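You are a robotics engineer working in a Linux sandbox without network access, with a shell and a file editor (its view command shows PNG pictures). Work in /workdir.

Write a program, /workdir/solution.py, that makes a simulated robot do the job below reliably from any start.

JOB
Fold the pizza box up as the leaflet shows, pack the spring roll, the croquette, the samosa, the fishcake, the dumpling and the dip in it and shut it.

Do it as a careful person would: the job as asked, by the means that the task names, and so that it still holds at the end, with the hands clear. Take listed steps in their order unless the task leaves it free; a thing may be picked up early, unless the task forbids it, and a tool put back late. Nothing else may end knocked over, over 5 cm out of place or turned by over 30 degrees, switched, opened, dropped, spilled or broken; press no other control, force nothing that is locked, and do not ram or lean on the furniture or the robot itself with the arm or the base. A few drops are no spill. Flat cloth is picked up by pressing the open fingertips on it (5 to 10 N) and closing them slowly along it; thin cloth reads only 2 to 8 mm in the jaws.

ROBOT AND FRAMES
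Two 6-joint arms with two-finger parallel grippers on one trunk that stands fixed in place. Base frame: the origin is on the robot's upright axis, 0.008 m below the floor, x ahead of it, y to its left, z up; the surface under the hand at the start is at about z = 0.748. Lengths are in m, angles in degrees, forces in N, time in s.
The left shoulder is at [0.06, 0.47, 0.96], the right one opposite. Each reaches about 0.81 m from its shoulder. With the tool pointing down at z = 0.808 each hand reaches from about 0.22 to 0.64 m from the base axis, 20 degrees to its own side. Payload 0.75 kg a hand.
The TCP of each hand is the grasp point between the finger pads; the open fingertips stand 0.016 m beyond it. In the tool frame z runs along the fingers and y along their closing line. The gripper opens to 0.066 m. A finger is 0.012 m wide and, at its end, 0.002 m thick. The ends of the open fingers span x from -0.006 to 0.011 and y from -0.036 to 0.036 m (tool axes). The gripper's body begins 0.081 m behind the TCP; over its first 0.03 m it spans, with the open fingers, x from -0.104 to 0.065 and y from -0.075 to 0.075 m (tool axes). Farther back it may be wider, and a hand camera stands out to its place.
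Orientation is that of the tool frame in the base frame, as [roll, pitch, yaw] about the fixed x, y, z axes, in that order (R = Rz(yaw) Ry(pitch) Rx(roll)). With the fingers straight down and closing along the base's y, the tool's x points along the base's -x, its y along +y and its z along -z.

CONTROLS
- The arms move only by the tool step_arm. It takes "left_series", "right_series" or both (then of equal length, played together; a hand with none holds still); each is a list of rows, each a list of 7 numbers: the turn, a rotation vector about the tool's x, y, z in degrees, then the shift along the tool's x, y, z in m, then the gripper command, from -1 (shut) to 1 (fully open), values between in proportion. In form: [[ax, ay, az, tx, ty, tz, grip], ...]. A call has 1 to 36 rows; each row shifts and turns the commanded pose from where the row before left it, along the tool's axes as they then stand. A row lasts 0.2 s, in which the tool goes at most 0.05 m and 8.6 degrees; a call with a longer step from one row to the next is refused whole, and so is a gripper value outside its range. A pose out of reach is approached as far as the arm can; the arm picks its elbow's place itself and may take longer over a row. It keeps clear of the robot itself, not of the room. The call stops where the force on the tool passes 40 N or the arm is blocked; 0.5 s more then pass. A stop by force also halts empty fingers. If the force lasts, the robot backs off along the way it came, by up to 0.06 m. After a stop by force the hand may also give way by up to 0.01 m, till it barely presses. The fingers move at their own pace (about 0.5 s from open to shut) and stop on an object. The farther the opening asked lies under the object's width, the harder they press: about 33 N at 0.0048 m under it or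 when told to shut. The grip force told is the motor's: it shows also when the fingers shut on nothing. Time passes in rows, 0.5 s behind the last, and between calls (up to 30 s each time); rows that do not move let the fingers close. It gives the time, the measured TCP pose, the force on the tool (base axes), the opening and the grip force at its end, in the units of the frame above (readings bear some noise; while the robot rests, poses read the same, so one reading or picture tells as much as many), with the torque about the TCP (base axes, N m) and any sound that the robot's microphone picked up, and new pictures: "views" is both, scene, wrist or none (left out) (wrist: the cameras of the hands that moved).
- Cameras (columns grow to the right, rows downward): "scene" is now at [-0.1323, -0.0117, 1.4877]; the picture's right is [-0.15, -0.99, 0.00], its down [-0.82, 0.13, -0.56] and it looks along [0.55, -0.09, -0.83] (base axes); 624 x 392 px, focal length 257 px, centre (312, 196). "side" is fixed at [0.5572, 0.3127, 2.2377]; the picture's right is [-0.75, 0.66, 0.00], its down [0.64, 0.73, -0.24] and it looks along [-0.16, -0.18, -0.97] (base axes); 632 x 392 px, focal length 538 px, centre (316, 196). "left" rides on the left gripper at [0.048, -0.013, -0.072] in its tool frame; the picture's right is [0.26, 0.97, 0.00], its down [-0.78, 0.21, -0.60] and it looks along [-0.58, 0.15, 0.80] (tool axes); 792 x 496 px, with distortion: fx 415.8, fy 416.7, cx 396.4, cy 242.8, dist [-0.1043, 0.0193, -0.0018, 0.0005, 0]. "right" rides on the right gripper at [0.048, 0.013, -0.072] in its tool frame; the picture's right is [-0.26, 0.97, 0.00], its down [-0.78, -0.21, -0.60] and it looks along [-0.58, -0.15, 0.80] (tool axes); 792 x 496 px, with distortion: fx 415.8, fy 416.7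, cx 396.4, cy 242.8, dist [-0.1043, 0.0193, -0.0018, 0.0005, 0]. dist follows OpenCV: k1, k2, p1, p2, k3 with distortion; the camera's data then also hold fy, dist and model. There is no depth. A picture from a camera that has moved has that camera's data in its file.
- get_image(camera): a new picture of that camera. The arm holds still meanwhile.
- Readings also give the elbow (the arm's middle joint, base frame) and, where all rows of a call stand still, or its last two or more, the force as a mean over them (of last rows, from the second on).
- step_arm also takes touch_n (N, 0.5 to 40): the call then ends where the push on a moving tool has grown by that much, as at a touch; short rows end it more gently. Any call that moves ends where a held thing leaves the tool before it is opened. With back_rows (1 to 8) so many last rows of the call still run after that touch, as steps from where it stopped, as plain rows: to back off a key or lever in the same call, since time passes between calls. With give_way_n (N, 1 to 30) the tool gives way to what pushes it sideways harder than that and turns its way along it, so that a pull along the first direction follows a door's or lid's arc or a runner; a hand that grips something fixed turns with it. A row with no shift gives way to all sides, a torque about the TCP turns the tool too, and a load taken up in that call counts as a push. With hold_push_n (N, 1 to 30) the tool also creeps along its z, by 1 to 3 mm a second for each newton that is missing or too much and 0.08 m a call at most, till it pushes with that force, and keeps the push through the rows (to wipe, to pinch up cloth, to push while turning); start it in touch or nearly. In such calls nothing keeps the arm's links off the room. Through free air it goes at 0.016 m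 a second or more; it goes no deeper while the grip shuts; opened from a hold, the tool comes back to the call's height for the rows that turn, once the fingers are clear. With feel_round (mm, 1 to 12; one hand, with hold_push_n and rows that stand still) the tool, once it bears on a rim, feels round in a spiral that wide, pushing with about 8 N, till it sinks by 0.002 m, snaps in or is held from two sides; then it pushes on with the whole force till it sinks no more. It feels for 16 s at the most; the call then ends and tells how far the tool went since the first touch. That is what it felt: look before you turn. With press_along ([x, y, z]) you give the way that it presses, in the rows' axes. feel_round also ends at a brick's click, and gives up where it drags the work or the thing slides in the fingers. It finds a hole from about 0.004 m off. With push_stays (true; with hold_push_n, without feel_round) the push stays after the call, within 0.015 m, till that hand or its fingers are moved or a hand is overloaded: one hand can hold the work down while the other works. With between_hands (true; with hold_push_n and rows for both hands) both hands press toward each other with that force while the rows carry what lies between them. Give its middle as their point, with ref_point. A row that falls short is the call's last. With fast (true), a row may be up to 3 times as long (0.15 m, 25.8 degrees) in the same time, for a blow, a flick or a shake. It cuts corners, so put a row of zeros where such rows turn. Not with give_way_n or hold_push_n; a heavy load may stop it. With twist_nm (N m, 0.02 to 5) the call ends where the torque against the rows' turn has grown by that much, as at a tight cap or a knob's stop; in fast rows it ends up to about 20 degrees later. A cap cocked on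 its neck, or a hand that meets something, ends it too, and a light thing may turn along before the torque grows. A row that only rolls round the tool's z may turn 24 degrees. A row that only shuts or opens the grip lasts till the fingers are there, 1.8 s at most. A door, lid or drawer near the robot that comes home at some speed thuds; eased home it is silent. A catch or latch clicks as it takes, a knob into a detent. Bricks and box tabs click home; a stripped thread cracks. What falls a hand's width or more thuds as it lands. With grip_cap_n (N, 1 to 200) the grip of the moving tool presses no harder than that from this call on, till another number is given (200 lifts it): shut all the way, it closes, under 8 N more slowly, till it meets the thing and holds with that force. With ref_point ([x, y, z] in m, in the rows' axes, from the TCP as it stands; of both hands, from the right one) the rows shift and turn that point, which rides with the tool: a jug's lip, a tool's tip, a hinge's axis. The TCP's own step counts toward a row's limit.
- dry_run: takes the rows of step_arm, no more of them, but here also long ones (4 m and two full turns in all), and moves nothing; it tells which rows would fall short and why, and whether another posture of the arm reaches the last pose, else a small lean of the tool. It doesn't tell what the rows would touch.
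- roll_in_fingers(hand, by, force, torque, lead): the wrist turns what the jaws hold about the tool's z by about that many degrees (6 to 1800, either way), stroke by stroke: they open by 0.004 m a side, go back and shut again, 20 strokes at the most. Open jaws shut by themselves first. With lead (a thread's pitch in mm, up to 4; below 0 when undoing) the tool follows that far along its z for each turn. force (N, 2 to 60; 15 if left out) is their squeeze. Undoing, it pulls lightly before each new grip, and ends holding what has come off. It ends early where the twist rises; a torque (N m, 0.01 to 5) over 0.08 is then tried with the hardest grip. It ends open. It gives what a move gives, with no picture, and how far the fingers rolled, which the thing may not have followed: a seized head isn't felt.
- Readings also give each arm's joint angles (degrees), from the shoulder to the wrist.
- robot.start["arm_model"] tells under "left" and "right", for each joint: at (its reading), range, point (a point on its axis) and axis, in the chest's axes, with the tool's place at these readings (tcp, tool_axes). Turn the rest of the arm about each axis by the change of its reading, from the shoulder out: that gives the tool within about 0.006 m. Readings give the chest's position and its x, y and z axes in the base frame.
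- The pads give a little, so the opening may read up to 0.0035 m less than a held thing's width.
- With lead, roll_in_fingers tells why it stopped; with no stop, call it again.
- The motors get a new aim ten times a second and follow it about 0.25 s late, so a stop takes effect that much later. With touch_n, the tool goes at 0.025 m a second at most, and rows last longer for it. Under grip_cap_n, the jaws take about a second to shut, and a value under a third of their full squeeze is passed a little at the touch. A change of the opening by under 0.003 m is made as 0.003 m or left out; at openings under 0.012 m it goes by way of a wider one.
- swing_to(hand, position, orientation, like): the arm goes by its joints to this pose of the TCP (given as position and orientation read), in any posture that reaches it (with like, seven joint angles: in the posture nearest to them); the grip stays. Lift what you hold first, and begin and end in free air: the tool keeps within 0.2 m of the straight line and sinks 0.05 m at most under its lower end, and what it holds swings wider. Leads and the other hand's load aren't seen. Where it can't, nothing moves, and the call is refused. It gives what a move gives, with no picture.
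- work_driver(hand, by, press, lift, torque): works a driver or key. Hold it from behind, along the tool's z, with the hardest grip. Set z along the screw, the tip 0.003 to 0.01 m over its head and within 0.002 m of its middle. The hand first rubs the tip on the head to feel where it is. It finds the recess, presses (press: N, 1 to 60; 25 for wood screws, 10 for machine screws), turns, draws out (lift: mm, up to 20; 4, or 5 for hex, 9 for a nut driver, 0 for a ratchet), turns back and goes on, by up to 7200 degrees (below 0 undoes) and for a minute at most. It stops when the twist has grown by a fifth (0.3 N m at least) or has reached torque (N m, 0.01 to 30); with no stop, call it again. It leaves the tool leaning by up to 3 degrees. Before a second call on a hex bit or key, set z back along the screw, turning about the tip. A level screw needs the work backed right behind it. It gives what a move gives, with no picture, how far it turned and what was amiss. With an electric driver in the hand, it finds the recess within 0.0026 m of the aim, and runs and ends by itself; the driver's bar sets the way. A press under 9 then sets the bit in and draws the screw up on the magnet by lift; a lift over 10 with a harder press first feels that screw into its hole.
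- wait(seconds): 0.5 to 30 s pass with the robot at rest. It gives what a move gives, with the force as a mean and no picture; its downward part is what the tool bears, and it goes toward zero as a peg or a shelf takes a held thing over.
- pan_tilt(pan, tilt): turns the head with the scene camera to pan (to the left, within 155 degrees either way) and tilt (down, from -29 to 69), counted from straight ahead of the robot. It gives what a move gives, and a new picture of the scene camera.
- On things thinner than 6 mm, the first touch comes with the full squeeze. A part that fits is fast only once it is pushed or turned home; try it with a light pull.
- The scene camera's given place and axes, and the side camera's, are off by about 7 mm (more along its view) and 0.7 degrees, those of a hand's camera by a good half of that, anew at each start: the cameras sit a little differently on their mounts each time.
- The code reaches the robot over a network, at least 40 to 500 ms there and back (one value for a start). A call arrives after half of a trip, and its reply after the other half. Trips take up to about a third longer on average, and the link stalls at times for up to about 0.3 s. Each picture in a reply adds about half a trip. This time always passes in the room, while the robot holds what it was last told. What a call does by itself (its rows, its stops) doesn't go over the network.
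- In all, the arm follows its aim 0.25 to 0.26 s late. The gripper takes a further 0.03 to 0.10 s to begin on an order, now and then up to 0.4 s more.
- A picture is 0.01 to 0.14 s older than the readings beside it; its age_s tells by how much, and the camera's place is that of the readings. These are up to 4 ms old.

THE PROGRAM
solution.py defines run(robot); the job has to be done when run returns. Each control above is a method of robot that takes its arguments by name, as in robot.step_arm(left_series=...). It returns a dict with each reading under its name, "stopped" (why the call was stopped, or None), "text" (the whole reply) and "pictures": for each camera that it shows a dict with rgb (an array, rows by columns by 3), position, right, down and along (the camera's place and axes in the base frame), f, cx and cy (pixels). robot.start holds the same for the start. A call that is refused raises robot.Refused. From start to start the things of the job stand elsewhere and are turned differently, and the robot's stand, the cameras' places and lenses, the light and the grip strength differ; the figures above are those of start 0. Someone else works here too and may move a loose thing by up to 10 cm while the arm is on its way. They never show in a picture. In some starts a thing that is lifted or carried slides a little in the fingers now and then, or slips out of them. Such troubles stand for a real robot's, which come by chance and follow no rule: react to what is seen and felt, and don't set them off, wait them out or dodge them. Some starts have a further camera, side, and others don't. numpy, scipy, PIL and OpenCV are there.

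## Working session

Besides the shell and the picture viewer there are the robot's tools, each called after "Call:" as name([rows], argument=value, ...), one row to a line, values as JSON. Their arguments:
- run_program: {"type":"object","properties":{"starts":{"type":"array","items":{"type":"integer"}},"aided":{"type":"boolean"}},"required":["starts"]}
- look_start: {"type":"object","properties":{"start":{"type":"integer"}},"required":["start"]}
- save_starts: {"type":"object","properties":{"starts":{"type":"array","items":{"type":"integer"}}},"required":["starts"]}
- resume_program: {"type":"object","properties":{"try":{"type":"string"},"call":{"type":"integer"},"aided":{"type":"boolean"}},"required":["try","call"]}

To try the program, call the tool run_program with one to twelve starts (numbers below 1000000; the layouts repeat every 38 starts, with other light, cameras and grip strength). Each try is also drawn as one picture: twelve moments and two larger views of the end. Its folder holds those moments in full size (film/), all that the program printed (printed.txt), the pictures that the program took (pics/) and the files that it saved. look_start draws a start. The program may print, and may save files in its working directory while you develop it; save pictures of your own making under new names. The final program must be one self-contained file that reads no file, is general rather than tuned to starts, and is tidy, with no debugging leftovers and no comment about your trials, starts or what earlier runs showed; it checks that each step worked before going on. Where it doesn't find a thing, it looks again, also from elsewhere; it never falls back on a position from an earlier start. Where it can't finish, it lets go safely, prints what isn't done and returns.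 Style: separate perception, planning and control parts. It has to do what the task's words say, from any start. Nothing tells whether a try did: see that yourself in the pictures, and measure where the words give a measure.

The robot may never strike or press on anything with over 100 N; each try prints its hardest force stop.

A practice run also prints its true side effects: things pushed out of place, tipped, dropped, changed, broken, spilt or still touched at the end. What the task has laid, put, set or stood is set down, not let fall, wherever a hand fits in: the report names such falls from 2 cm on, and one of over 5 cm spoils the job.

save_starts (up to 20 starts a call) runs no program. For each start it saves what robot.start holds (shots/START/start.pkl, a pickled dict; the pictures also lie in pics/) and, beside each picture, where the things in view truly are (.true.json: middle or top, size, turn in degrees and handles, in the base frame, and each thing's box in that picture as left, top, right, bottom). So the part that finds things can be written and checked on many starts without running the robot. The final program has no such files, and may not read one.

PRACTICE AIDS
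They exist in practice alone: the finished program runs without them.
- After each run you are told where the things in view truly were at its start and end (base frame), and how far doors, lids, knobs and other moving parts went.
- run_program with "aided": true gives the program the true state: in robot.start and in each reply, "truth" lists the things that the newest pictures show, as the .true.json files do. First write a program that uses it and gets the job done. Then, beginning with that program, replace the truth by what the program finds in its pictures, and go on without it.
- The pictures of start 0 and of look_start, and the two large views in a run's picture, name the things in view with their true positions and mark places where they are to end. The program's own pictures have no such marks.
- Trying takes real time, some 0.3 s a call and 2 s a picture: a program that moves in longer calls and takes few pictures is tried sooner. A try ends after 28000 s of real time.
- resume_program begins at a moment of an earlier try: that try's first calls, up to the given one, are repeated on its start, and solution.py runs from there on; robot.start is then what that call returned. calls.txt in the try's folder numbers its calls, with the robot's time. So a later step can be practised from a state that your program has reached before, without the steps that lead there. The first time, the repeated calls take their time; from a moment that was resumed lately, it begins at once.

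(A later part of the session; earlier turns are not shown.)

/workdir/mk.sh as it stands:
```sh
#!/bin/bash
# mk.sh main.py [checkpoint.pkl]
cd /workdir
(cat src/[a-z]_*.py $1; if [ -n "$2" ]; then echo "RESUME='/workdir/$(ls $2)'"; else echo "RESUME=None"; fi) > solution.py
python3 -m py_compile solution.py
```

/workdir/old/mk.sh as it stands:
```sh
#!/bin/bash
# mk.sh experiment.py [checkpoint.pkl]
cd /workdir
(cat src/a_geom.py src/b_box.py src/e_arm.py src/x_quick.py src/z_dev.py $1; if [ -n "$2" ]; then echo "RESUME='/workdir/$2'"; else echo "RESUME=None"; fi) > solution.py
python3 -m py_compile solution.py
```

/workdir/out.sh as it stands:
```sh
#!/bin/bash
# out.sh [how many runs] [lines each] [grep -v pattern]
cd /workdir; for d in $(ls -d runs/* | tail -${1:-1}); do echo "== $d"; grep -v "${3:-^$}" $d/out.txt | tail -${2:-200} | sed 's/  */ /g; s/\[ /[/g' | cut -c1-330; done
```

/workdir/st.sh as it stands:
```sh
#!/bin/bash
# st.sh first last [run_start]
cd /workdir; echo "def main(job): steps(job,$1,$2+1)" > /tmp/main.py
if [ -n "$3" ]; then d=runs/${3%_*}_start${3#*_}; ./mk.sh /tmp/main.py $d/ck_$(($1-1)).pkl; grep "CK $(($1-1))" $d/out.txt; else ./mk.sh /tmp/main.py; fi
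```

```bash
cd /workdir; cat src/f_bench.py src/y_run.py src/z_dev.py
```

```text
# ===========================================================================
# Control: looking, travelling, holding and moving the box
# ===========================================================================

class Bench:
    """The robot at the table, with what it knows of the things there."""

    def __init__(self, robot):
        self.rig = Rig(robot)
        self.arms = self.rig.arms
        self.world = self.planner = None
        self.held = None  # the way in which a hand now holds the box still
        self.seen_at = None  # the readings at the last look

    @property
    def box(self):
        return self.world.box

    def expect(self, angles):
        self.world.box = self.box.folded(angles)

    def survey(self):
        """Finds the things from high up, then calibrates arms and cameras on close views of them."""
        rig, views = self.rig, []
        for side in reversed(HANDS):
            arm = self.arms[side]
            for q in joints_for(side, np.array(SURVEY_POSES[side])):
                arm.follow(joint_line(arm.joints, q), gap=FULL_GAP)
                views += rig.views([side])
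        views += rig.views(["scene"])
        fingers = {side: match_fingers([view for view in views if view.camera == side]) for side in HANDS}
        for view in views:
            view.hidden = view.robot_mask()
        learn_table_colour(views)
        world = find_things(views, TABLE_GUESS)
        learn_table_colour(views, world)
        world = calibrate(views, fingers, world, (40, 30, 20, 10))
        self.adopt(calibrate(views, fingers, find_things(views, world.table_height), (15, 10, 6)))
        close_views = []
        for side in HANDS:
            arm = self.arms[side]
            targets = [place(self.world.board), *apply(self.box.frame, [(x, y, 0) for x in (-0.07, 0.07) for y in (-0.13, 0.15)])]
            stances = self.planner.viewpoints(side, targets[side == "left":], 0.22)
            for q in sorted(most_varied(stances, [arm.joints], 5), key=lambda q: -q[5] * SIGN[side]):
                self.travel(arm, forward(side, q))
                close_views += rig.views([side])
            self.rest(arm)
        self.adopt(calibrate(views + close_views, fingers, self.world, (30, 15, 8, 5)))
        learn_table_colour(views, self.world)
        self.world.table_map = map_table(views, self.world)
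        self.world.foods = find_foods([view for view in views if view.camera != "left"], FOODS, place(self.world.board),
                                      0.16, self.world.table_height + BOARD_HEIGHT)

    def adopt(self, world):
        self.world, self.planner = world, Planner(world, self.rig.calibration)

    def travel(self, arm, pose, gap=None):
        route = self.planner.route(arm.side, arm.joints, joints_for(arm.side, pose), max(arm.gap, gap or 0),
                                   self.arms[OTHER[arm.side]].balls)
        arm.follow(route, gap=gap)

    def rest(self, arm):
        pose = rest_pose(arm.side, place(self.box.frame))
        if np.linalg.norm(place(pose) - place(arm.aim)) > 0.005:
            self.travel(arm, pose, FULL_GAP)

    def look(self, arm, ranges=None, roam=True):
        """Finds the box anew, and the angles of the creases in ranges; in doubt the arm looks from elsewhere."""
        ranges = ranges or {}
        views, stances = self.rig.views([arm.side, OTHER[arm.side], "scene"]), [arm.joints]
        while True:
            try:
                self.world.box, self.seen_at = track_box(views, self.world, ranges), self.rig.reply
                return
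            except Setback:
                targets = [place(self.box.crease(name, 0)) for name in ranges] or [place(self.box.frame)]
                fresh = most_varied(self.planner.viewpoints(arm.side, targets, 0.28), stances, 1)
                if not roam or not fresh or len(stances) > 3:
                    raise
            stances += fresh
            self.travel(arm, forward(arm.side, stances[-1]), FULL_GAP)
            views = self.rig.views([arm.side, "scene"]) + [view for view in views if view.camera in HANDS]

    def hover(self, way):
        """Brings a hand to the start of a way and looks from there; tells whether the box was where it was expected."""
        arm, expected = self.arms[way.side], self.box.frame @ way.keys[0]
        if self.seen_at is not self.rig.reply or not is_near(arm.aim, expected):
            self.travel(arm, expected, way.gap)
            self.look(arm)
            if not is_near(self.box.frame @ way.keys[0], expected):
                return False
            if not is_near(arm.aim, expected):
                self.travel(arm, expected, way.gap)
        return True

    def get_ready(self, task):
        """Brings the box to where the task can be done and the hands to their starts; gives the option chosen."""
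        for _ in range(6):
            option = self.planner.choose(task, self.held)
            if option is None:
                self.move_box([task, *folds_left(self.box)])
                continue
            work, hold = option[0], next((way for way in option if way.press), None)
            if hold is not self.held:
                self.release_hold()
            if hold is None:
                self.rest(self.arms[OTHER[work.side]])
            if (hold is self.held or self.take_hold(hold)) and self.hover(work):
                return option
        raise Setback("the box did not stay where it was needed")

    def take_hold(self, way):
        arm = self.arms[way.side]
        self.rest(self.arms[OTHER[way.side]])
        if not self.hover(way):
            return False
        start, pose = self.box.frame @ way.keys[:2]
        arm.move(start, pose @ shift(z=-0.008), gap=way.gap)
        arm.settle(0.002)
        arm.move(pose, metres=0.004)
        if way.gap < FULL_GAP:
            arm.shut(200)
        arm.press(-way.press * Z)
        self.held = way
        return True

    def release_hold(self):
        if self.held:
            way, self.held = self.held, None
            arm = self.arms[way.side]
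            arm.let_go(way.gap)
            arm.move(arm.aim @ inverse(way.keys[1]) @ way.keys[0])

    def slip_under(self, arm, before, under, hinge, degrees):
        """The holding hand tips the box about a line across it, so that the other one gets under an edge that lay flat."""
        holder, axis = self.arms[self.held.side], self.box.frame @ shift(y=hinge)
        level = holder.aim
        arm.move(shift(z=0.008) @ before, gap=0, squeeze=10)
        arm.settle()
        holder.stay(2, push=0)
        holder.move(*[axis @ turn(X, degrees) @ inverse(axis) @ level] * 3, metres=0.005, degrees=1.5)
        arm.move(before, under, metres=0.005)
        holder.move(level, metres=0.005, degrees=1.5)
        holder.press(-self.held.press * Z)

    def grip_side(self, way, radius):
        """Grips a side from above, standing it up if it leans out; gives the radius at which it is held."""
        arm, name = self.arms[way.side], way.pose.args[0]
        outward = self.box.crease(name, self.box.angles[name])[:3, 0] * (1, 1, 0)
        aside = shift(*outward * WALL_HEIGHT / 2)
        radius = radius if self.box.angles[name] > 60 else 0.009
        arm.move(*aside @ way.pose(self.box, 90, radius, [0.07 - radius] * 2), gap=0.03 + 0.06 * np.linalg.norm(outward))
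        arm.move(aside @ way.pose(self.box, 90, radius))
        arm.settle(0.002)
        arm.move(way.pose(self.box, 90, radius), metres=0.004, gap=0, squeeze=15)
        arm.grip_card()
        return radius

    def move_box(self, tasks):
        """Slides the box to a place that suits the tasks: by a side if one stands, else by pressing on the blank."""
        self.release_hold()
        sides = [name for name in SIDES if self.box.angles[name] > 40]
        ways = [way for name in sides for way in carry_ways(name)] or slide_ways()
        way, path = self.planner.find_move(tasks, ways, range(-48, 49, 8) if sides else [yaw_of(self.box.frame)])
        arm = self.arms[way.side]
        self.rest(self.arms[OTHER[way.side]])
        if not self.hover(way):
            return
        if sides:
            self.grip_side(way, 0.025)
        else:
            arm.move(way.pose(self.box, 0.07, 0.012, 0), gap=way.gap)
            arm.move(way.pose(self.box, 0.07, CARD / 2, 0), metres=0.004)
            arm.press(-6 * Z)
        grip = inverse(self.box.frame) @ arm.aim
        arm.move(*path[1:] @ grip, metres=0.01, degrees=2.5)
        self.world.box = self.box.placed(path[-1])
        if sides:
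            arm.settle(0.002)
        arm.let_go(max(arm.gap, 0.03))
        arm.move(path[-1] @ way.keys[0])
        self.look(arm, {name: (20, 100) for name in sides if self.box.angles["front wall"] < 70})


# ===========================================================================
# Control: the whole job
# ===========================================================================

def attempts(is_done, complaint, count=3):
    """Counts off attempts till the work is done."""
    for attempt in range(count):
        if is_done():
            return
        yield attempt
    if not is_done():
        raise Setback(complaint)


STEPS = [("find the things", Bench.survey), ("fold the sides up", fold_sides), ("fold the ears in", fold_ears),
         ("roll the front wall over", fold_front), ("raise the back wall", raise_back_wall),
         ("fold the wings in", fold_wings), ("fold the lid flap in", fold_flap)]

# ---- development harness ----
import pickle, builtins, time, traceback, sys
np.set_printoptions(precision=3, suppress=True, linewidth=200)
class Log:
    def __init__(s,robot):
        s.robot=robot; s.log=[]; s.start=robot.start; s.Refused=robot.Refused; s.T={}; s.age={}; s.add('start',{},robot.start)
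    def add(s,n,k,r):
        s.log.append((n,k,{a:(b if a!='pictures' else {c:{x:y for x,y in p.items() if x!='rgb'} for c,p in b.items()}) for a,b in r.items() if a!='text'}))
        for c,p in r.get('pictures',{}).items():
            p['file']='c%04d_%s.jpg'%(s.n(),c); cv2.imwrite(p['file'],p['rgb'][...,::-1],[cv2.IMWRITE_JPEG_QUALITY,95,cv2.IMWRITE_JPEG_SAMPLING_FACTOR,cv2.IMWRITE_JPEG_SAMPLING_FACTOR_444])
        if n=='step_arm': s.T={}
        for t in r.get('truth',[]) if r.get('pictures') else []: s.T[t['name'].replace('pizza box ','').replace('left','near').replace('right','far').replace('lid wing','wing')]=t
        if r.get('stopped'): dbg('STOPPED',r['stopped'][:110])
        if r.get('heard'): dbg('HEARD',r['heard'])
    def n(s): return len(s.log)-1+CALL0
    def __getattr__(s,n):
        if n.startswith('__'): raise AttributeError(n)
        def f(**k):
            r=getattr(s.robot,n)(**k); s.add(n,k,r); return r
        return f
def dbg(*a): builtins.print('[%d]'%LOG.n() if LOG else '',*a,file=OUT or sys.stdout,flush=True)
def short(n): return ''.join(w[0] for w in n.split())+('g' if 'wing' in n else '')
def mm(v): return ' '.join(str(int(round(1e3*x))) for x in np.ravel(v))
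class _P(pickle.Pickler):
    def persistent_id(s,o):
        if o is LOG and o is not None: return 'LOG'
        if (isinstance(o,type) or type(o) is type(dbg)) and globals().get(o.__name__) is o and o.__module__==Log.__module__: return o.__name__
class _U(pickle.Unpickler):
    def persistent_load(s,i): return globals()[i]
def dump(name,state):
    with open(name,'wb') as f: _P(f).dump(state)
def load(name): return _U(open(name,'rb')).load()
def checkpoint(name,state): dump('ck_%s.pkl'%name.replace(' ','_'),(LOG.n(),state)); dbg('CK',name,'t=%d real=%d'%(state.rig.reply['clock'],time.time()-T0))
def light(v): return dict(camera=v.camera,joints=v.joints,gaps=v.gaps,picture={k:x for k,x in v.picture.items() if k!='rgb'})
def box_report(b,names=()):
    T=LOG.T; t=T.get('pizza box'); s='box %s y%.1f'%(mm(place(b.frame)[:2]),yaw_of(b.frame))
    if t: s+=' err %s %.1f t%g'%(mm(place(b.frame)-t['centre']),yaw_of(b.frame)-t['yaw'],t['tilt'])
    for n in PANELS:
        tv=T.get(n,{}).get('now')
        if n in names or (tv is not None and abs(tv-b.angles[n])>6): s+=' %s%s=%d'%('' if n in names else '!',short(n),round(b.angles[n]))+('' if tv is None else '/%d'%round(tv))
    return s
def snap(*cams):
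    if 'truth' not in LOG.start: return
    for c in cams: r=LOG.get_image(camera=c)
    t=LOG.T.get('pizza box'); R=[x for n,k,x in LOG.log if 'clock' in x and 'left_wrist_force' in x][-1]; h=cams[0]
    dbg('snap',*([mm(t['centre']),'y%g t%g'%(t['yaw'],t['tilt'])] if t else []),*['%s%d'%(short(n),round(LOG.T[n]['now'])) for n in PANELS if n in LOG.T and abs(LOG.T[n]['now'])>1],'F%d,%d,%d g%.1f'%(*R[h+'_wrist_force'],R[h+'_finger_gap']*1e3))
LOOKS=[]
def wrap(owner,name,after):
    get,put=(owner.__getitem__,owner.__setitem__) if isinstance(owner,dict) else (partial(getattr,owner),partial(setattr,owner)); f=get(name)
    def g(*a,**k):
        try: r=f(*a,**k)
        except Setback as e:
            if LOG: after(e,*a,**k)
            raise
        if LOG: after(r,*a,**k)
        return r
    put(name,g)
def _track(r,views,world,ranges,*a,**k):
    bad=isinstance(r,Setback); LOOKS.append(dict(n=LOG.n(),views=[light(v) for v in views],frame=world.box.frame,angles=world.box.angles,ranges=ranges,truth=dict(LOG.T),result=None if bad else (r.frame,r.angles)))
    dbg('look',len(LOOKS)-1,*(('FAIL',r,box_report(world.box,ranges)) if bad else (box_report(r,ranges),)))
def _survey(r,b):
    if isinstance(r,Setback): return
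    c=b.rig.calibration; T={t['name']:t for n,k,x in LOG.log for t in x.get('truth',[])}; LOG.T={'pizza box':T['pizza box']} if T else {}
    dbg('survey',box_report(b.box),'leaf',mm(place(b.world.leaflet)[:2]),round(yaw_of(b.world.leaflet)),'off',*[o.round(1) for o in c.offsets.values()],*[n[:2]+(str(round(1e3*np.linalg.norm((place(F)-T[n]['centre'])[:2]))) if n in T else '') for n,F in b.world.foods.items()])
def _cal(r,views,*a): dump('survey.pkl',[light(v) for v in views])
wrap(globals(),'track_box',_track); wrap(globals(),'calibrate',_cal); wrap(globals(),'find_things',_cal); wrap(Bench,'survey',_survey)
def wayname(w): return w.side[0]+str([round(float(x),3) if not isinstance(x,str) else short(x) for x in w.pose.args]+[float(x) for x in w.pose.keywords.values()]).replace(' ','').replace("'",'').replace('.0,',',').replace('.0]',']')
wrap(Planner,'find_move',lambda r,*a:dbg('MOVE',*((r,) if isinstance(r,Setback) else (wayname(r[0]),'to',mm(place(r[1][-1])[:2]),round(yaw_of(r[1][-1]))))))
wrap(Bench,'get_ready',lambda r,*a:isinstance(r,Setback) or dbg('ready',*[wayname(w) for w in r]))
wrap(Arm,'grip_card',lambda r,a:0.0012<a.gap<0.003 or dbg('grip gap',a.gap))
STEPS[0]=(STEPS[0][0],lambda b:b.survey())
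def steps(job,a,b=99):
    for i,(text,action) in list(enumerate(STEPS))[a:b]: action(job); checkpoint(str(i),job)
LOG=OUT=None; CALL0=0; T0=time.time()
def run(robot):
    global LOG,OUT,CALL0,T0
    OUT=open('out.txt','w'); LOG=Log(robot); T0=time.time()
    if RESUME: CALL0,job=load(RESUME)
    else: job=Bench(LOG)
    try: main(job)
    except Exception as e: dbg('EXC',[(f.name,f.lineno) for f in traceback.extract_tb(e.__traceback__) if f.name!='g'][2:],repr(e))
    finally: pickle.dump(LOG.log,open('log.pkl','wb')); dump('looks.pkl',(job.rig.calibration,job.world,LOOKS)); checkpoint('end',job)
```

```bash
cd /workdir; cat src/g_fold.py src/h_lid.py
```

```text
# ===========================================================================
# Control: folding the tray
# ===========================================================================

def pry_once(bench, way):
    """One fingertip pins the card by the crease; the other presses on the panel's edge and lifts it as the hand leans."""
    arm, name = bench.arms[way.side], way.pose.args[0]
    angle, crease = bench.box.angles[name], Box(bench.box.frame).crease(name, 0)
    span = PANELS[name].width * np.cos(np.radians(angle)) + CARD / 2 * np.sin(np.radians(angle))
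    inside = min(0.062 - span, 0.015 if angle < 20 else FULL_GAP)
    pose, pin = partial(way.pose, bench.box), arm.finger_toward(-crease[:3, 0])
    leans = np.arange(24, 40, 2)
    ease = bench.planner.ease(way.side, pose(inside, -PRESS_DEPTH, leans, 0.056), FULL_GAP, bench.planner.things())
    squeeze, push = (7, -12 * Z) if name in EARS else (14, -17 * Z - 3 * crease[:3, 0])

    def lean_to(lean, width, **options):
        arm.move(*[pose(inside, arm.fingertip(pin)[2] - crease[2, 3], lean, width)] * 3, degrees=2.5, finger=pin, **options)

    lean = -5.5 if angle < 12 else -1
    arm.move(pose(inside, 0.05, lean, FULL_GAP), pose(inside, 0.0135, lean, FULL_GAP), gap=FULL_GAP)
    arm.settle()
    if angle < 12:  # the outer fingertip has to lie as low as it can, so it feels for the table first
        arm.move(pose(inside, 0.005, lean, FULL_GAP), metres=0.005)
        arm.stay(push=-6 * Z, finger=-pin)
        table, lean = arm.fingertip(-pin)[2], 0
        arm.move(*[pose(inside, table + CARD - crease[2, 3], lean, FULL_GAP)] * 3, degrees=3, push=push, finger=pin)
        for wanted in 0.0012, -0.0003:
            lean -= np.degrees((arm.fingertip(-pin)[2] - table - wanted) / FULL_GAP)
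            lean_to(lean, FULL_GAP)
    else:
        arm.move(pose(inside, CARD / 2, lean, FULL_GAP), metres=0.005)
        arm.press(push, pin)
    lean_to(lean, FULL_GAP - 0.005, gap=FULL_GAP - 0.016, squeeze=squeeze)
    st=lambda:'[%d g%.1f f%.0f F%d]'%(lean,arm.gap*1e3,bench.rig.reply[arm.side+'_finger_force'],bench.rig.reply[arm.side+'_wrist_force'][2]) #DBG
    s=st() #DBG
    for lean in np.linspace(lean, max(leans[ease > 0], default=22), 6)[1:]:
        lean_to(lean, arm.gap - 0.001, gap=max(arm.gap - 0.01, 0.012), squeeze=squeeze)
        s+=st() #DBG
    bench.rig.wait(10)
    dbg(s) #DBG
    lean_to(lean, arm.gap, push=-5 * Z)
    lean_to(lean, FULL_GAP, gap=FULL_GAP)
    arm.move(*[shift(z=0.004) @ arm.aim] * 2, push=0)
    arm.move(pose(inside, 0.06, 0, FULL_GAP), bench.box.frame @ way.keys[0])
    bench.look(arm, {name: (0, angle + 50)})


def pry_up(bench, side):
    """Lifts a side off the table; each time its crease keeps a little more of the bend."""
    for _ in attempts(lambda: bench.box.angles[side] > 40, f"the {side} would not come up", 10):
        ear = max(carried_by([side]) - {side}, key=bench.box.angles.get)
        if bench.box.angles[side] > 7:
            task = pry_task(side)
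        else:
            task = ear_root_task(ear) if bench.box.angles[ear] > 12 else ear_lift_task(side)
        pry_once(bench, bench.get_ready(task)[0])


def overfold(arm, pose, start, top, seconds):
    """Card springs back, so a crease is held well beyond square for a while."""
    arm.move(*pose(np.linspace(start, top, int((top - start) / 6) + 2)), degrees=8)
    arm.rig.wait(seconds)
    arm.move(*pose(np.linspace(top, 93, 10)), degrees=8)
    arm.let_go(0.03)
    arm.back_off(0.045)


def fold_sides(bench):
    def readiness(name):
        return bench.box.angles[name] + bench.planner.rate(ear_lift_task(name), bench.box.frame[None]).max()

    for name in sorted(SIDES, key=readiness, reverse=True):
        for _ in attempts(lambda: bench.box.angles[name] > 72, f"the {name} does not stand"):
            pry_up(bench, name)
            way, = bench.get_ready(side_fold_task(name))
            arm, pose = bench.arms[way.side], partial(way.pose, bench.box)
            radius = bench.grip_side(way, 0.03)
            if radius < 0.03:
                arm.move(*pose([125, 80], radius), degrees=4)
                arm.stay(2, gap=0.02)
                arm.move(pose(78, 0.03), metres=0.006)
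                arm.grip_card()
            overfold(arm, partial(pose, radius=0.03), 90, 143, 20)
            bench.expect(dict.fromkeys(carried_by([name]), 0) | {name: 85})
            bench.look(arm, {name: (20, 110)})


def twist(bench, way, name, box, seconds):
    """Grips an upright panel from above and turns it about its crease, which then lies as in the given box."""
    arm, angle = bench.arms[way.side], bench.box.angles[name]
    arm.move(*way.pose(bench.box, angle, back=[0.04, 0]), gap=way.gap)
    arm.settle()
    arm.grip_card()
    overfold(arm, partial(way.pose, box), angle, 160, seconds)
    bench.expect({name: 90})


def fold_ears(bench):
    for name in EARS:
        side = PANELS[name].parent
        for _ in attempts(lambda: bench.box.angles[name] > (84 if "back" in name else 75), f"the {name} does not stay in"):
            way, _ = bench.get_ready(ear_task(name, *rounded_angles(bench.box, [name])))
            twist(bench, way, name, bench.box.folded({side: 88}), 20)
            bench.look(bench.arms[way.side], {side: (60, 110), name: (0, 130)})


def roll_front_over(bench, wedge):
    """Shut fingers lift the front; opened, one curls it over the ears while the other stands the wall up."""
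    arm, pose = bench.arms[wedge.side], partial(wedge.pose, bench.box)
    bench.slip_under(arm, pose(-0.222, 0.005, 32), pose(-0.207, 0.005, 38), 0.4, -3.2)
    snap('right') #DBG
    arm.move(*pose([-0.192, -0.175, -0.15], [0.022, 0.043, 0.063], 40), metres=0.008)
    snap('right') #DBG
    arm.move(pose(-0.15, 0.063, 40, -0.025), gap=0.05, metres=0.012)
    arm.move(*pose([-0.119, -0.092, -0.072, -0.071], [0.072, 0.068, 0.063, 0.053], 40, -0.025), metres=0.006)
    arm.settle(0.003)
    snap('right') #DBG


def press_front_home(bench, wedge, pinch):
    """One hand pinches the inner wall ever lower against the front wall; the other then presses the tabs in."""
    presser, pincher, box = bench.arms[wedge.side], bench.arms[pinch.side], bench.box

    def astride(gap, z):
        return pinch.pose(box, gap / 2 - HALF_LENGTH - 0.002, z, 0)

    bench.travel(pincher, astride(0.043, 0.085), pinch.gap)
    pincher.settle()
    pincher.move(astride(0.043, 0.052), metres=0.008)
    for gap, z in (0.043, 0.05), (0.04, 0.036), (0.035, 0.025), (0.031, 0.014), (0.029, 0.007), (0.022, 0.007):
        pincher.move(*[astride(gap, z)] * 3, gap=gap, squeeze=200 if z < 0.01 else 15, push=-5 * Z * (z > 0.02), finger=0)
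        snap('left') #DBG
    pincher.move(*[astride(0.011, 0.007)] * 6, gap=0)
    snap('left') #DBG
    presser.back_off(0.06)
    presser.move(wedge.pose(box, -0.102, 0.08, 40), gap=0)
    presser.move(wedge.pose(box, -0.102, 0.063, 40))
    presser.settle()
    presser.move(wedge.pose(box, -0.102, 0.054, 40), metres=0.004)
    pincher.stay(squeeze=6)
    presser.press(-10 * Z)
    presser.stay(5, push=-20 * Z)
    snap('right') #DBG
    pincher.stay(gap=0.03)
    presser.stay(push=-25 * Z)
    snap('right') #DBG
    presser.stay(push=0)
    presser.move(wedge.pose(box, -0.11, 0.07, 40), wedge.pose(box, -0.17, 0.11, 30))
    pincher.move(astride(0.03, 0.09), gap=FULL_GAP)


def fold_front(bench):
    for _ in attempts(lambda: min(bench.box.angles[name] for name in FRONT) > 75, "the front wall does not stay locked"):
        wedge, _, pinch = bench.get_ready(front_task())
        roll_front_over(bench, wedge)
        bench.expect({"front wall": 88, "wall top": 65, "inner wall": 55})
        bench.release_hold()
        press_front_home(bench, wedge, pinch)
        bench.expect(dict.fromkeys(SIDES + EARS[:2] + FRONT, 90))
        bench.look(bench.arms[pinch.side], dict.fromkeys(FRONT, (0, 90)))


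# ===========================================================================
# Control: the lid
# ===========================================================================

def near_present(box, names, within):
    return {name: (max(box.angles[name] - within, 0), box.angles[name] + within) for name in names}


def rounded_angles(box, names):
    return [5 * round(box.angles[name] / 5) for name in names]


def push_back_wall_up(bench, way):
    arm, path = bench.arms[way.side], [way.pose(bench.box, *key) for key in BACK_WALL_PUSH]
    arm.move(*path[:3])
    arm.settle()
    snap('left','scene') #DBG
    arm.move(*path[3:], metres=0.006)
    arm.stay(push=-5 * bench.box.frame[:3, 1], finger=0)


def raise_back_wall(bench):
    for _ in attempts(lambda: min(bench.box.angles[name] for name in BACK) > 22, "the back wall does not stay up"):
        way, _ = bench.get_ready(lid_lift_task())
        arm, pose = bench.arms[way.side], partial(way.pose, bench.box)
        bench.slip_under(arm, pose(0.415, 0.005, -40), pose(0.388, 0.005, -42), -HALF_LENGTH, 9)
        snap('left','scene') #DBG
        wall = np.linspace(3, 45, 22)
        lid, reach, lean = [np.interp(wall, (0, 12, 30, 42, 45), values) for values in
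                            ((0, 9, 25, 42, 62), (0.23, 0.215, 0.195, 0.19, 0.19), (-42, -46, -50, -60, -60))]
        arm.move(*pose(*lid_point(wall, lid, reach), lean), metres=0.015)
        bench.rig.wait(25)
        snap('left','scene') #DBG
        push_back_wall_up(bench, way)
        bench.rig.wait(25)
        snap('left','scene') #DBG
        arm.stay(2, push=0)
        arm.move(pose(0.2, 0.04, -48), pose(0.3, 0.06, -48), metres=0.012)
        bench.expect({"back wall": 42, "lid": 35})
        bench.look(arm, dict.fromkeys(BACK, (0, 70)))


def fold_wings(bench):
    for name in WINGS:
        for _ in attempts(lambda: bench.box.angles[name] > 80, f"the {name} does not stay in"):
            way, _ = bench.get_ready(wing_task(name, *rounded_angles(bench.box, (*BACK, name))))
            twist(bench, way, name, bench.box, 30)
            bench.look(bench.arms[way.side], near_present(bench.box, BACK, 16) | {name: (0, 130)})


def fold_flap(bench):
    names = (*BACK, "lid flap")
    for _ in attempts(lambda: bench.box.angles["lid flap"] > 72, "the lid flap does not stay in"):
        way, _ = bench.get_ready(flap_task(*rounded_angles(bench.box, names)))
        arm, box = bench.arms[way.side], bench.box

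        def lead(*states):
            wall, lid, flap = np.vstack([np.linspace(*pair, 10) for pair in zip(states, states[1:])]).T
            arm.move(*way.pose(lid_at(box, wall, lid), flap))

        arm.move(*way.pose(box, box.angles["lid flap"], back=[0.04, 0]), gap=way.gap)
        arm.settle()
        arm.grip_card()
        lead([box.angles[name] for name in names], *FLAP_FOLD[:2])
        bench.rig.wait(30)
        snap('left','scene') #DBG
        lead(*FLAP_FOLD[1:])
        arm.let_go(way.gap)
        arm.back_off(0.06)
        bench.expect(dict(zip(names, (8, 37, 85))))
        bench.look(arm, dict.fromkeys(BACK, (0, 60)) | {"lid flap": (0, 120)})
```

```bash
cd /workdir; ./st.sh 3 6 058_23; tail -2 solution.py; cat old/e36.py; cat old/e34.py
```

```text
[425] CK 2 t=712 real=739
def main(job): steps(job,3,6+1)
RESUME='/workdir/runs/058_start23/ck_2.pkl'
def main(robot,w):
    L,R=w.arms['left'],w.arms['right']; R.stay(2,push=0); R.move(pose((-0.01,-0.12,0))@R.aim,shift=0.008); R.stay(3,gap=0.03); R.move(R.aim@pose(-Z*0.09)); B=w.look('right').frame.copy(); dbg(tr())
    def O(az,t,r): return turn(Z,az)@turn(Y,-t)@turn(X,r)@axes(-Z,-X)
    def pos(n):
        for c in('right','scene','side'):
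            robot.get_image(camera=c); t=LOG.truth().get(n)
            if t: return t
    for n,xy,t,r,az2 in(('spring roll',(-0.035,0.056),0,20,0),('croquette',(0.048,0.056),0,0,0),('samosa',(-0.04,0.008),20,0,90),('fishcake',(0.04,0.008),25,0,90),('dumpling',(0.04,-0.047),0,0,90),('dip',(-0.04,-0.047),20,0,90)):
        f=pos(n); half=f['size'][1]/2; g=min(0.066,2*half+0.02)
        p=np.array([*f['centre'][:2],f['foot_top_z'][0]+0.011]); deep=0.006 if not r else 0.003
        az=[f['yaw']+k*180 for k in(0,1)] if n in('spring roll','croquette') else [f['yaw']+90+k*60 for k in range(6)] if n=='samosa' else [30]
        az=min(az,key=lambda a:abs((a-30+(90 if r else 0)+180)%360-180)); G=pose(p,O(az,t,r))@pose(Z*deep); goto(R,pose(Z*0.08)@G,gap=0.066); R.settle(); pos(n); R.move(G,shift=0.01,gap=g); R.settle(); pos(n)
        R.stay(8,gap=0,grip_cap_n=4); dbg(n,az,'gap',R.reading('finger_gap'),R.reading('finger_force'),pos(n))
        R.move(pose(Z*0.065)@G,loaded=True,shift=0.01); q=apply(B,(*xy,0.0015+0.012)); D=pose(q,O(az2,t,r))@pose(Z*deep)
        if joints_for('right',pose(Z*0.07)@D) is None: D=pose(q,O(az2,t,20))@pose(Z*deep)
        R.move(pose(Z*0.07)@D,loaded=True); R.settle(); dbg(R.reading('finger_gap'),R.reading('finger_force'),pos(n)); R.move(D,shift=0.008,loaded=True); R.settle(); dbg(pos(n)); R.stay(4,gap=float(R.reading('finger_gap'))+0.012); R.move(pose(Z*0.07)@D); dbg('left at',q,pos(n),tr()[:40])
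    checkpoint('packed',w)
def main(robot,w):
    a=L=w.arms['left']; R=w.arms['right']; R.stay(2,push=0); R.stay(3,gap=0.03); R.move(R.aim@pose(-Z*0.08))
    box=lidstate(w); B=box.frame.copy()
    Q=lambda y,h:B@pose((0,y,h),turn(X,50)@axes(-Z,-X)); R.move(Q(-0.125,0.09),gap=0); R.move(Q(-0.122,0.042)); R.settle(); R.move(Q(-0.113,0.042)); B=w.look('right').frame.copy(); brief(R,B)
    def P(y,z,lean=60): return B@pose((0,y,z),turn(X,-lean)@axes(-Z,-X))
    def on(al,be,s,lean): return P(*apply(Box(np.eye(4)).folded({'back wall':al}).crease_frame('lid',be),(s,0,-0.003))[1:],lean)
    c=apply(inverse(B)@box.crease_frame('lid',box.angles['lid']),(0.202,0,0))
    b0,l0=box.angles['back wall'],box.angles['lid']; goto(a,P(c[1]+0.03,c[2]-0.05),h=0.3,gap=0); a.move(on(b0,l0-8,0.16,60)); a.move(*[on(b0+(42-b0)*s,l0+(62-l0)*s,0.16,60) for s in np.linspace(0,1,12)]); lidstate(w)
    a.move(P(0.29,0.16),P(0.29,0.03,48),P(0.24,0.017,48)); a.settle(); lidstate(w)
    for y,z in((0.17,0.013),(0.15,0.014),(0.136,0.023),(0.122,0.032),(0.11,0.036)): a.move(P(y,z,48),shift=0.006)
    R.stay(2,push=B[:3,1]*3,at=(0,0,0)); a.stay(3,push=-B[:3,1]*5,at=(0,0,0)); LOG.wait(seconds=20); B=lidstate(w).frame.copy(); brief(a,B,'push',tr()[:36])
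    if w.box.angles['back wall']<75: return
    a.move(P(0.16,0.035,50),push=0,shift=0.006); lidstate(w)
    U=lambda al,be,l,g:on(al,be,0.013,l)@pose(Y*g/2)
    a.move(U(40,30,62,0.03)@pose(-Z*0.01),gap=0.03)
    for al in(45,55,65,75,85): a.move(U(al,45,66,0.03),shift=0.004)
    O=lambda l,g:P(0.11,0.036,l)@pose(-Y*g/2)
    a.move(*[O(66,0.03)]*3,push=-B[:3,1]*4,at=(0,0.015,0)); lidstate(w)
    if w.box.angles['back wall']<75: return
    for g in np.linspace(0.03,0.066,4)[1:]: a.move(O(66,g),gap=g,at=(0,g/2,0))
    lidstate(w); a.move(O(36,0.066),degrees=2); lidstate(w); brief(a,B,'rolled',tr()[:36])
    a.move(O(33,0.066),degrees=1,push=0); R.stay(2,push=0); lidstate(w); checkpoint('ajar',w)
    R.move(Q(-0.12,0.045),Q(-0.12,0.086)); R.settle(); lidstate(w); R.move(Q(-0.086,0.086),shift=0.004); w.look('right'); brief(R,B,'tuck',tr()[:36])
    for l,y,z in((30,-0.087,0.076),(27,-0.088,0.067),(24,-0.089,0.059)):
        a.move(O(l,0.066),degrees=1); R.move(Q(y,z),shift=0.004); w.look('right'); lidstate(w)
    a.move(O(22,0.066),degrees=1); lidstate(w); R.move(Q(-0.115,0.07),Q(-0.11,0.1),Q(-0.075,0.1)); w.look('right'); lidstate(w)
    for i,hold in enumerate((1,30,30)):
        R.move(Q(-0.08,0.056),shift=0.005); R.stay(3,push=-6*Z,at=(0,0,0)); LOG.wait(seconds=hold); lidstate(w); brief(R,B)
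        if i==0: a.move(O(22,0.066)@pose(-Z*0.1))
        R.stay(2,push=0); R.move(Q(-0.1,0.12),shift=0.005); w.look('right'); lidstate(w)
    LOG.wait(seconds=30); lidstate(w); checkpoint('shut',w)
```

Call:
resume_program(try="058_start23", call=425, aided=true)

```text
start 23: the program ran to its end; ended at 1154 s after 211 calls; force stops 0; side effects: pizza box left side is still touched; picture: runs/068_start23/film.png
truly, at the start (base frame, m): pizza box middle [0.434, 0.171, 0.741], turned -9.0 degrees; spring roll middle [0.429, -0.179, 0.762], turned -102.0 degrees; pizza box inside top [0.435, 0.173, 0.743], turned -9.0 degrees; croquette middle [0.484, -0.236, 0.763], turned -111.0 degrees; samosa middle [0.521, -0.157, 0.76], turned -96.0 degrees; fishcake middle [0.559, -0.262, 0.759], turned -106.0 degrees; dumpling middle [0.597, -0.184, 0.763], turned -114.0 degrees; dip middle [0.653, -0.242, 0.765], turned -91.0 degrees; pizza box left front ear middle [0.288, 0.061, 0.741], turned to -0.0 degrees (shut 90.0, open 0.0); pizza box front wall middle [0.413, 0.04, 0.741], turned to -0.0 degrees (shut 90.0, open 0.0); pizza box wall top middle [0.409, 0.012, 0.741], turned to -0.0 degrees (shut 90.0, open 0.0); pizza box left side middle [0.309, 0.191, 0.741], turned to 0.0 degrees (shut 90.0, open 0.0); pizza box inner wall middle [0.404, -0.016, 0.741], turned to 0.0 degrees (shut 90.0, open 0.0); pizza box right front ear middle [0.538, 0.02, 0.741], turned to -0.0 degrees (shut 90.0, open 0.0); pizza box right side middle [0.56, 0.151, 0.741], turned to 0.0 degrees (shut 90.0, open 0.0); pizza box left back ear middle [0.33, 0.321, 0.741], turned to 0.0 degrees (shut 90.0, open 0.0)
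truly, at the end (base frame, m): pizza box middle [0.383, 0.218, 0.741], turned -2.0 degrees; spring roll middle [0.429, -0.179, 0.762], turned -102.0 degrees; pizza box inside top [0.383, 0.22, 0.743], turned -2.0 degrees; croquette middle [0.484, -0.236, 0.763], turned -111.0 degrees; samosa middle [0.521, -0.157, 0.76], turned -96.0 degrees; fishcake middle [0.559, -0.262, 0.759], turned -106.0 degrees; dumpling middle [0.597, -0.184, 0.763], turned -114.0 degrees; dip middle [0.653, -0.242, 0.765], turned -91.0 degrees; pizza box left front ear middle [0.306, 0.118, 0.767], turned to 89.6 degrees (shut 90.0, open 0.0); pizza box left side middle [0.281, 0.223, 0.767], turned to 89.3 degrees (shut 90.0, open 0.0); pizza box inner wall middle [0.379, 0.119, 0.767], turned to 88.7 degrees (shut 90.0, open 0.0); pizza box wall top middle [0.379, 0.115, 0.792], turned to 90.5 degrees (shut 90.0, open 0.0); pizza box front wall middle [0.379, 0.112, 0.767], turned to 89.4 degrees (shut 90.0, open 0.0); pizza box lid middle [0.391, 0.407, 0.839], turned to 70.3 degrees (shut 90.0, open 0.0); pizza box lid flap middle [0.393, 0.459, 0.943], turned to -51.4 degrees (shut 90.0, open 0.0); pizza box left back ear middle [0.314, 0.323, 0.767], turned to 92.8 degrees (shut 90.0, open 0.0)
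truly, parts that move: pizza box left front ear turns from 90 (shut) to 0 (open) degrees: -0 at the start, -7.5 to 160.2 on the way, 89.6 at the end; pizza box front wall turns from 90 (shut) to 0 (open) degrees: -0 at the start, -0.4 to 91.4 on the way, 89.4 at the end; pizza box wall top turns from 90 (shut) to 0 (open) degrees: -0 at the start, -0.2 to 98.2 on the way, 90.5 at the end; pizza box left side turns from 90 (shut) to 0 (open) degrees: 0 at the start, 0 to 139.5 on the way, 89.3 at the end; pizza box inner wall turns from 90 (shut) to 0 (open) degrees: 0 at the start, 0 to 108 on the way, 88.7 at the end; pizza box right front ear turns from 90 (shut) to 0 (open) degrees: -0 at the start, -12 to 159.7 on the way, 89.6 at the end; pizza box right side turns from 90 (shut) to 0 (open) degrees: 0 at the start, 0 to 141.6 on the way, 89.2 at the end; pizza box left back ear turns from 90 (shut) to 0 (open) degrees: 0 at the start, -7.8 to 158.6 on the way, 92.8 at the end
```

```bash
cd /workdir; ./out.sh 1
```

```text
== runs/068_start23
[434] look 0 box 382 230 y-0.7 err 5 1 2 -0.7 t0
[444] look 1 box 386 228 y-0.6 err 8 -2 2 -0.6 t0
[444] ready r[-0.068,0] l[ns,-0.04,0,1] l[0.068,0]
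[456] snap 378 231 741 y0 t0 fw5 wt2 iw2 ns90 nfe94 nbe93 ffe92 F-2,-1,2 g0.0
[458] snap 381 238 741 y2 t0 fw26 wt41 iw13 ns90 nfe94 nbe93 ffe92 F-2,-9,2 g0.0
[465] snap 381 237 741 y2 t0 fw90 wt84 iw18 ns90 nfe99 nbe93 ffe103 F3,0,8 g51.3
[474] snap 377 235 741 y1 t0 fw91 wt90 iw18 ns91 nfe98 fs92 ffe100 fbe93 F2,-2,3 g41.8
[476] snap 376 234 741 y1 t0 fw91 wt98 iw32 ns90 nfe93 fs91 ffe93 fbe93 F-1,2,4 g39.1
[478] snap 376 232 741 y0 t0 fw91 wt98 iw41 ns90 nfe93 fs91 ffe93 fbe93 F-4,5,6 g35.3
[480] snap 378 227 741 y0 t0 fw90 wt98 iw52 ns90 nfe92 fs91 ffe92 fbe93 F-3,4,2 g31.2
[481] STOPPED stopped in row 3 (left hand): the held thing left the tool; the commanded pose is now the measured one
[483] snap 378 226 741 y0 t0 fw90 wt98 iw57 ns90 nfe92 fs91 ffe92 fbe93 F0,1,1 g28.9
[485] snap 379 225 742 y0 t1 fw89 wt96 iw63 ns90 nfe90 fs90 ffe90 fbe93 F-4,3,0 g23.9
[487] snap 381 220 746 y0 t2 fw89 wt85 iw80 ns90 nfe90 nbe93 fs90 ffe90 F-3,3,2 g19.8
[499] HEARD click, click
[500] snap 382 224 745 y0 t2 fw90 wt80 iw100 ns89 nfe90 fs89 ffe90 fbe93 F0,1,19 g0.0
[503] snap 380 223 742 y0 t1 fw90 wt90 iw89 ns89 nfe90 fs89 ffe90 fbe93 F2,5,26 g0.0
[510] look 2 FAIL the wall top was not seen clearly box 386 228 y-0.6 err 7 6 2 -0.6 t0 fw=90/89 wt=90/90 iw=90/89
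[514] look 3 box 386 229 y-0.9 err 7 7 2 -0.9 t0 fw=81/89 wt=90/90 iw=84/89
[514] CK 3 t=827 real=161
[520] look 4 box 384 221 y-0.6 err 5 -1 2 -0.6 t0 !fw=81/89
[530] look 5 box 386 222 y-0.7 err 6 -1 2 -0.7 t0 !fw=81/89
[530] ready l[0,0] r[ns,0.05,35,-1]
[542] snap 383 220 741 y-1 t0 fw89 wt90 iw89 l5 ns89 nfe90 nbe93 F4,5,-2 g0.0
[547] snap 383 220 741 y-1 t0 fw89 wt90 iw89 l95 lf2 ns89 nfe90 nbe93 F3,1,-1 g0.0
[552] snap 383 218 741 y-1 t0 fw89 wt90 iw89 l51 ns89 nfe90 F-1,-1,0 g0.0
[557] snap 385 216 741 y-3 t0 wt90 iw89 bw12 l130 ns89 nfe90 nbe93 fbe93 F4,9,0 g0.0
[563] look 6 box 389 215 y-3.1 err 4 -1 2 -0.1 t0 !fw=81/89 bw=2 l=68/69 !lf=0/-66
[568] look 7 box 389 215 y-3.0 err 4 -1 2 -0.0 t0 !fw=81/89
[568] ready l[0,0] r[ns,0.05,35,-1]
[581] snap 382 221 741 y-1 t0 fw89 wt90 iw89 ns89 nfe90 nbe93 fs89 ffe90 F4,3,-3 g0.0
[586] snap 382 221 741 y-1 t0 fw89 wt90 iw89 l108 lf-52 ns89 nfe90 nbe93 F5,1,-1 g0.0
[590] snap 382 221 741 y-1 t0 fw89 wt90 iw89 bw2 l69 ns89 nfe90 F0,1,2 g0.0
[595] snap 383 218 741 y-3 t0 wt90 iw89 bw12 l130 ns89 nfe90 nbe93 fbe93 F4,11,1 g0.0
[601] look 8 box 389 217 y-3.0 err 6 -1 2 -0.0 t0 !fw=81/89 bw=2 l=69/70 !lf=0/-52
[606] look 9 box 389 217 y-3.0 err 6 -1 2 -0.0 t0 !fw=81/89
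[606] ready l[0,0] r[ns,0.05,35,-1]
[616] snap 382 222 741 y-1 t0 fw89 wt90 iw89 ns89 nfe90 nbe93 fs89 ffe90 F3,3,-3 g0.0
[621] snap 382 222 742 y-1 t0 fw89 wt90 iw89 l107 lf-51 ns89 nfe90 nbe93 F5,1,-1 g0.0
[625] snap 381 222 741 y-1 t0 fw89 wt90 iw89 bw2 l70 ns89 nfe90 F1,0,-2 g0.0
[630] snap 383 218 741 y-2 t0 wt90 iw89 bw12 l130 ns89 nfe90 nbe93 fbe93 F5,10,1 g0.0
[636] look 10 box 388 217 y-2.8 err 5 -1 2 -0.8 t0 !fw=81/89 bw=3 l=70/70 !lf=0/-51
[636] EXC [('steps', 1984), ('raise_back_wall', 1843), ('attempts', 1905)] Setback('the back wall does not stay up')
[636] CK end t=1153 real=681
```

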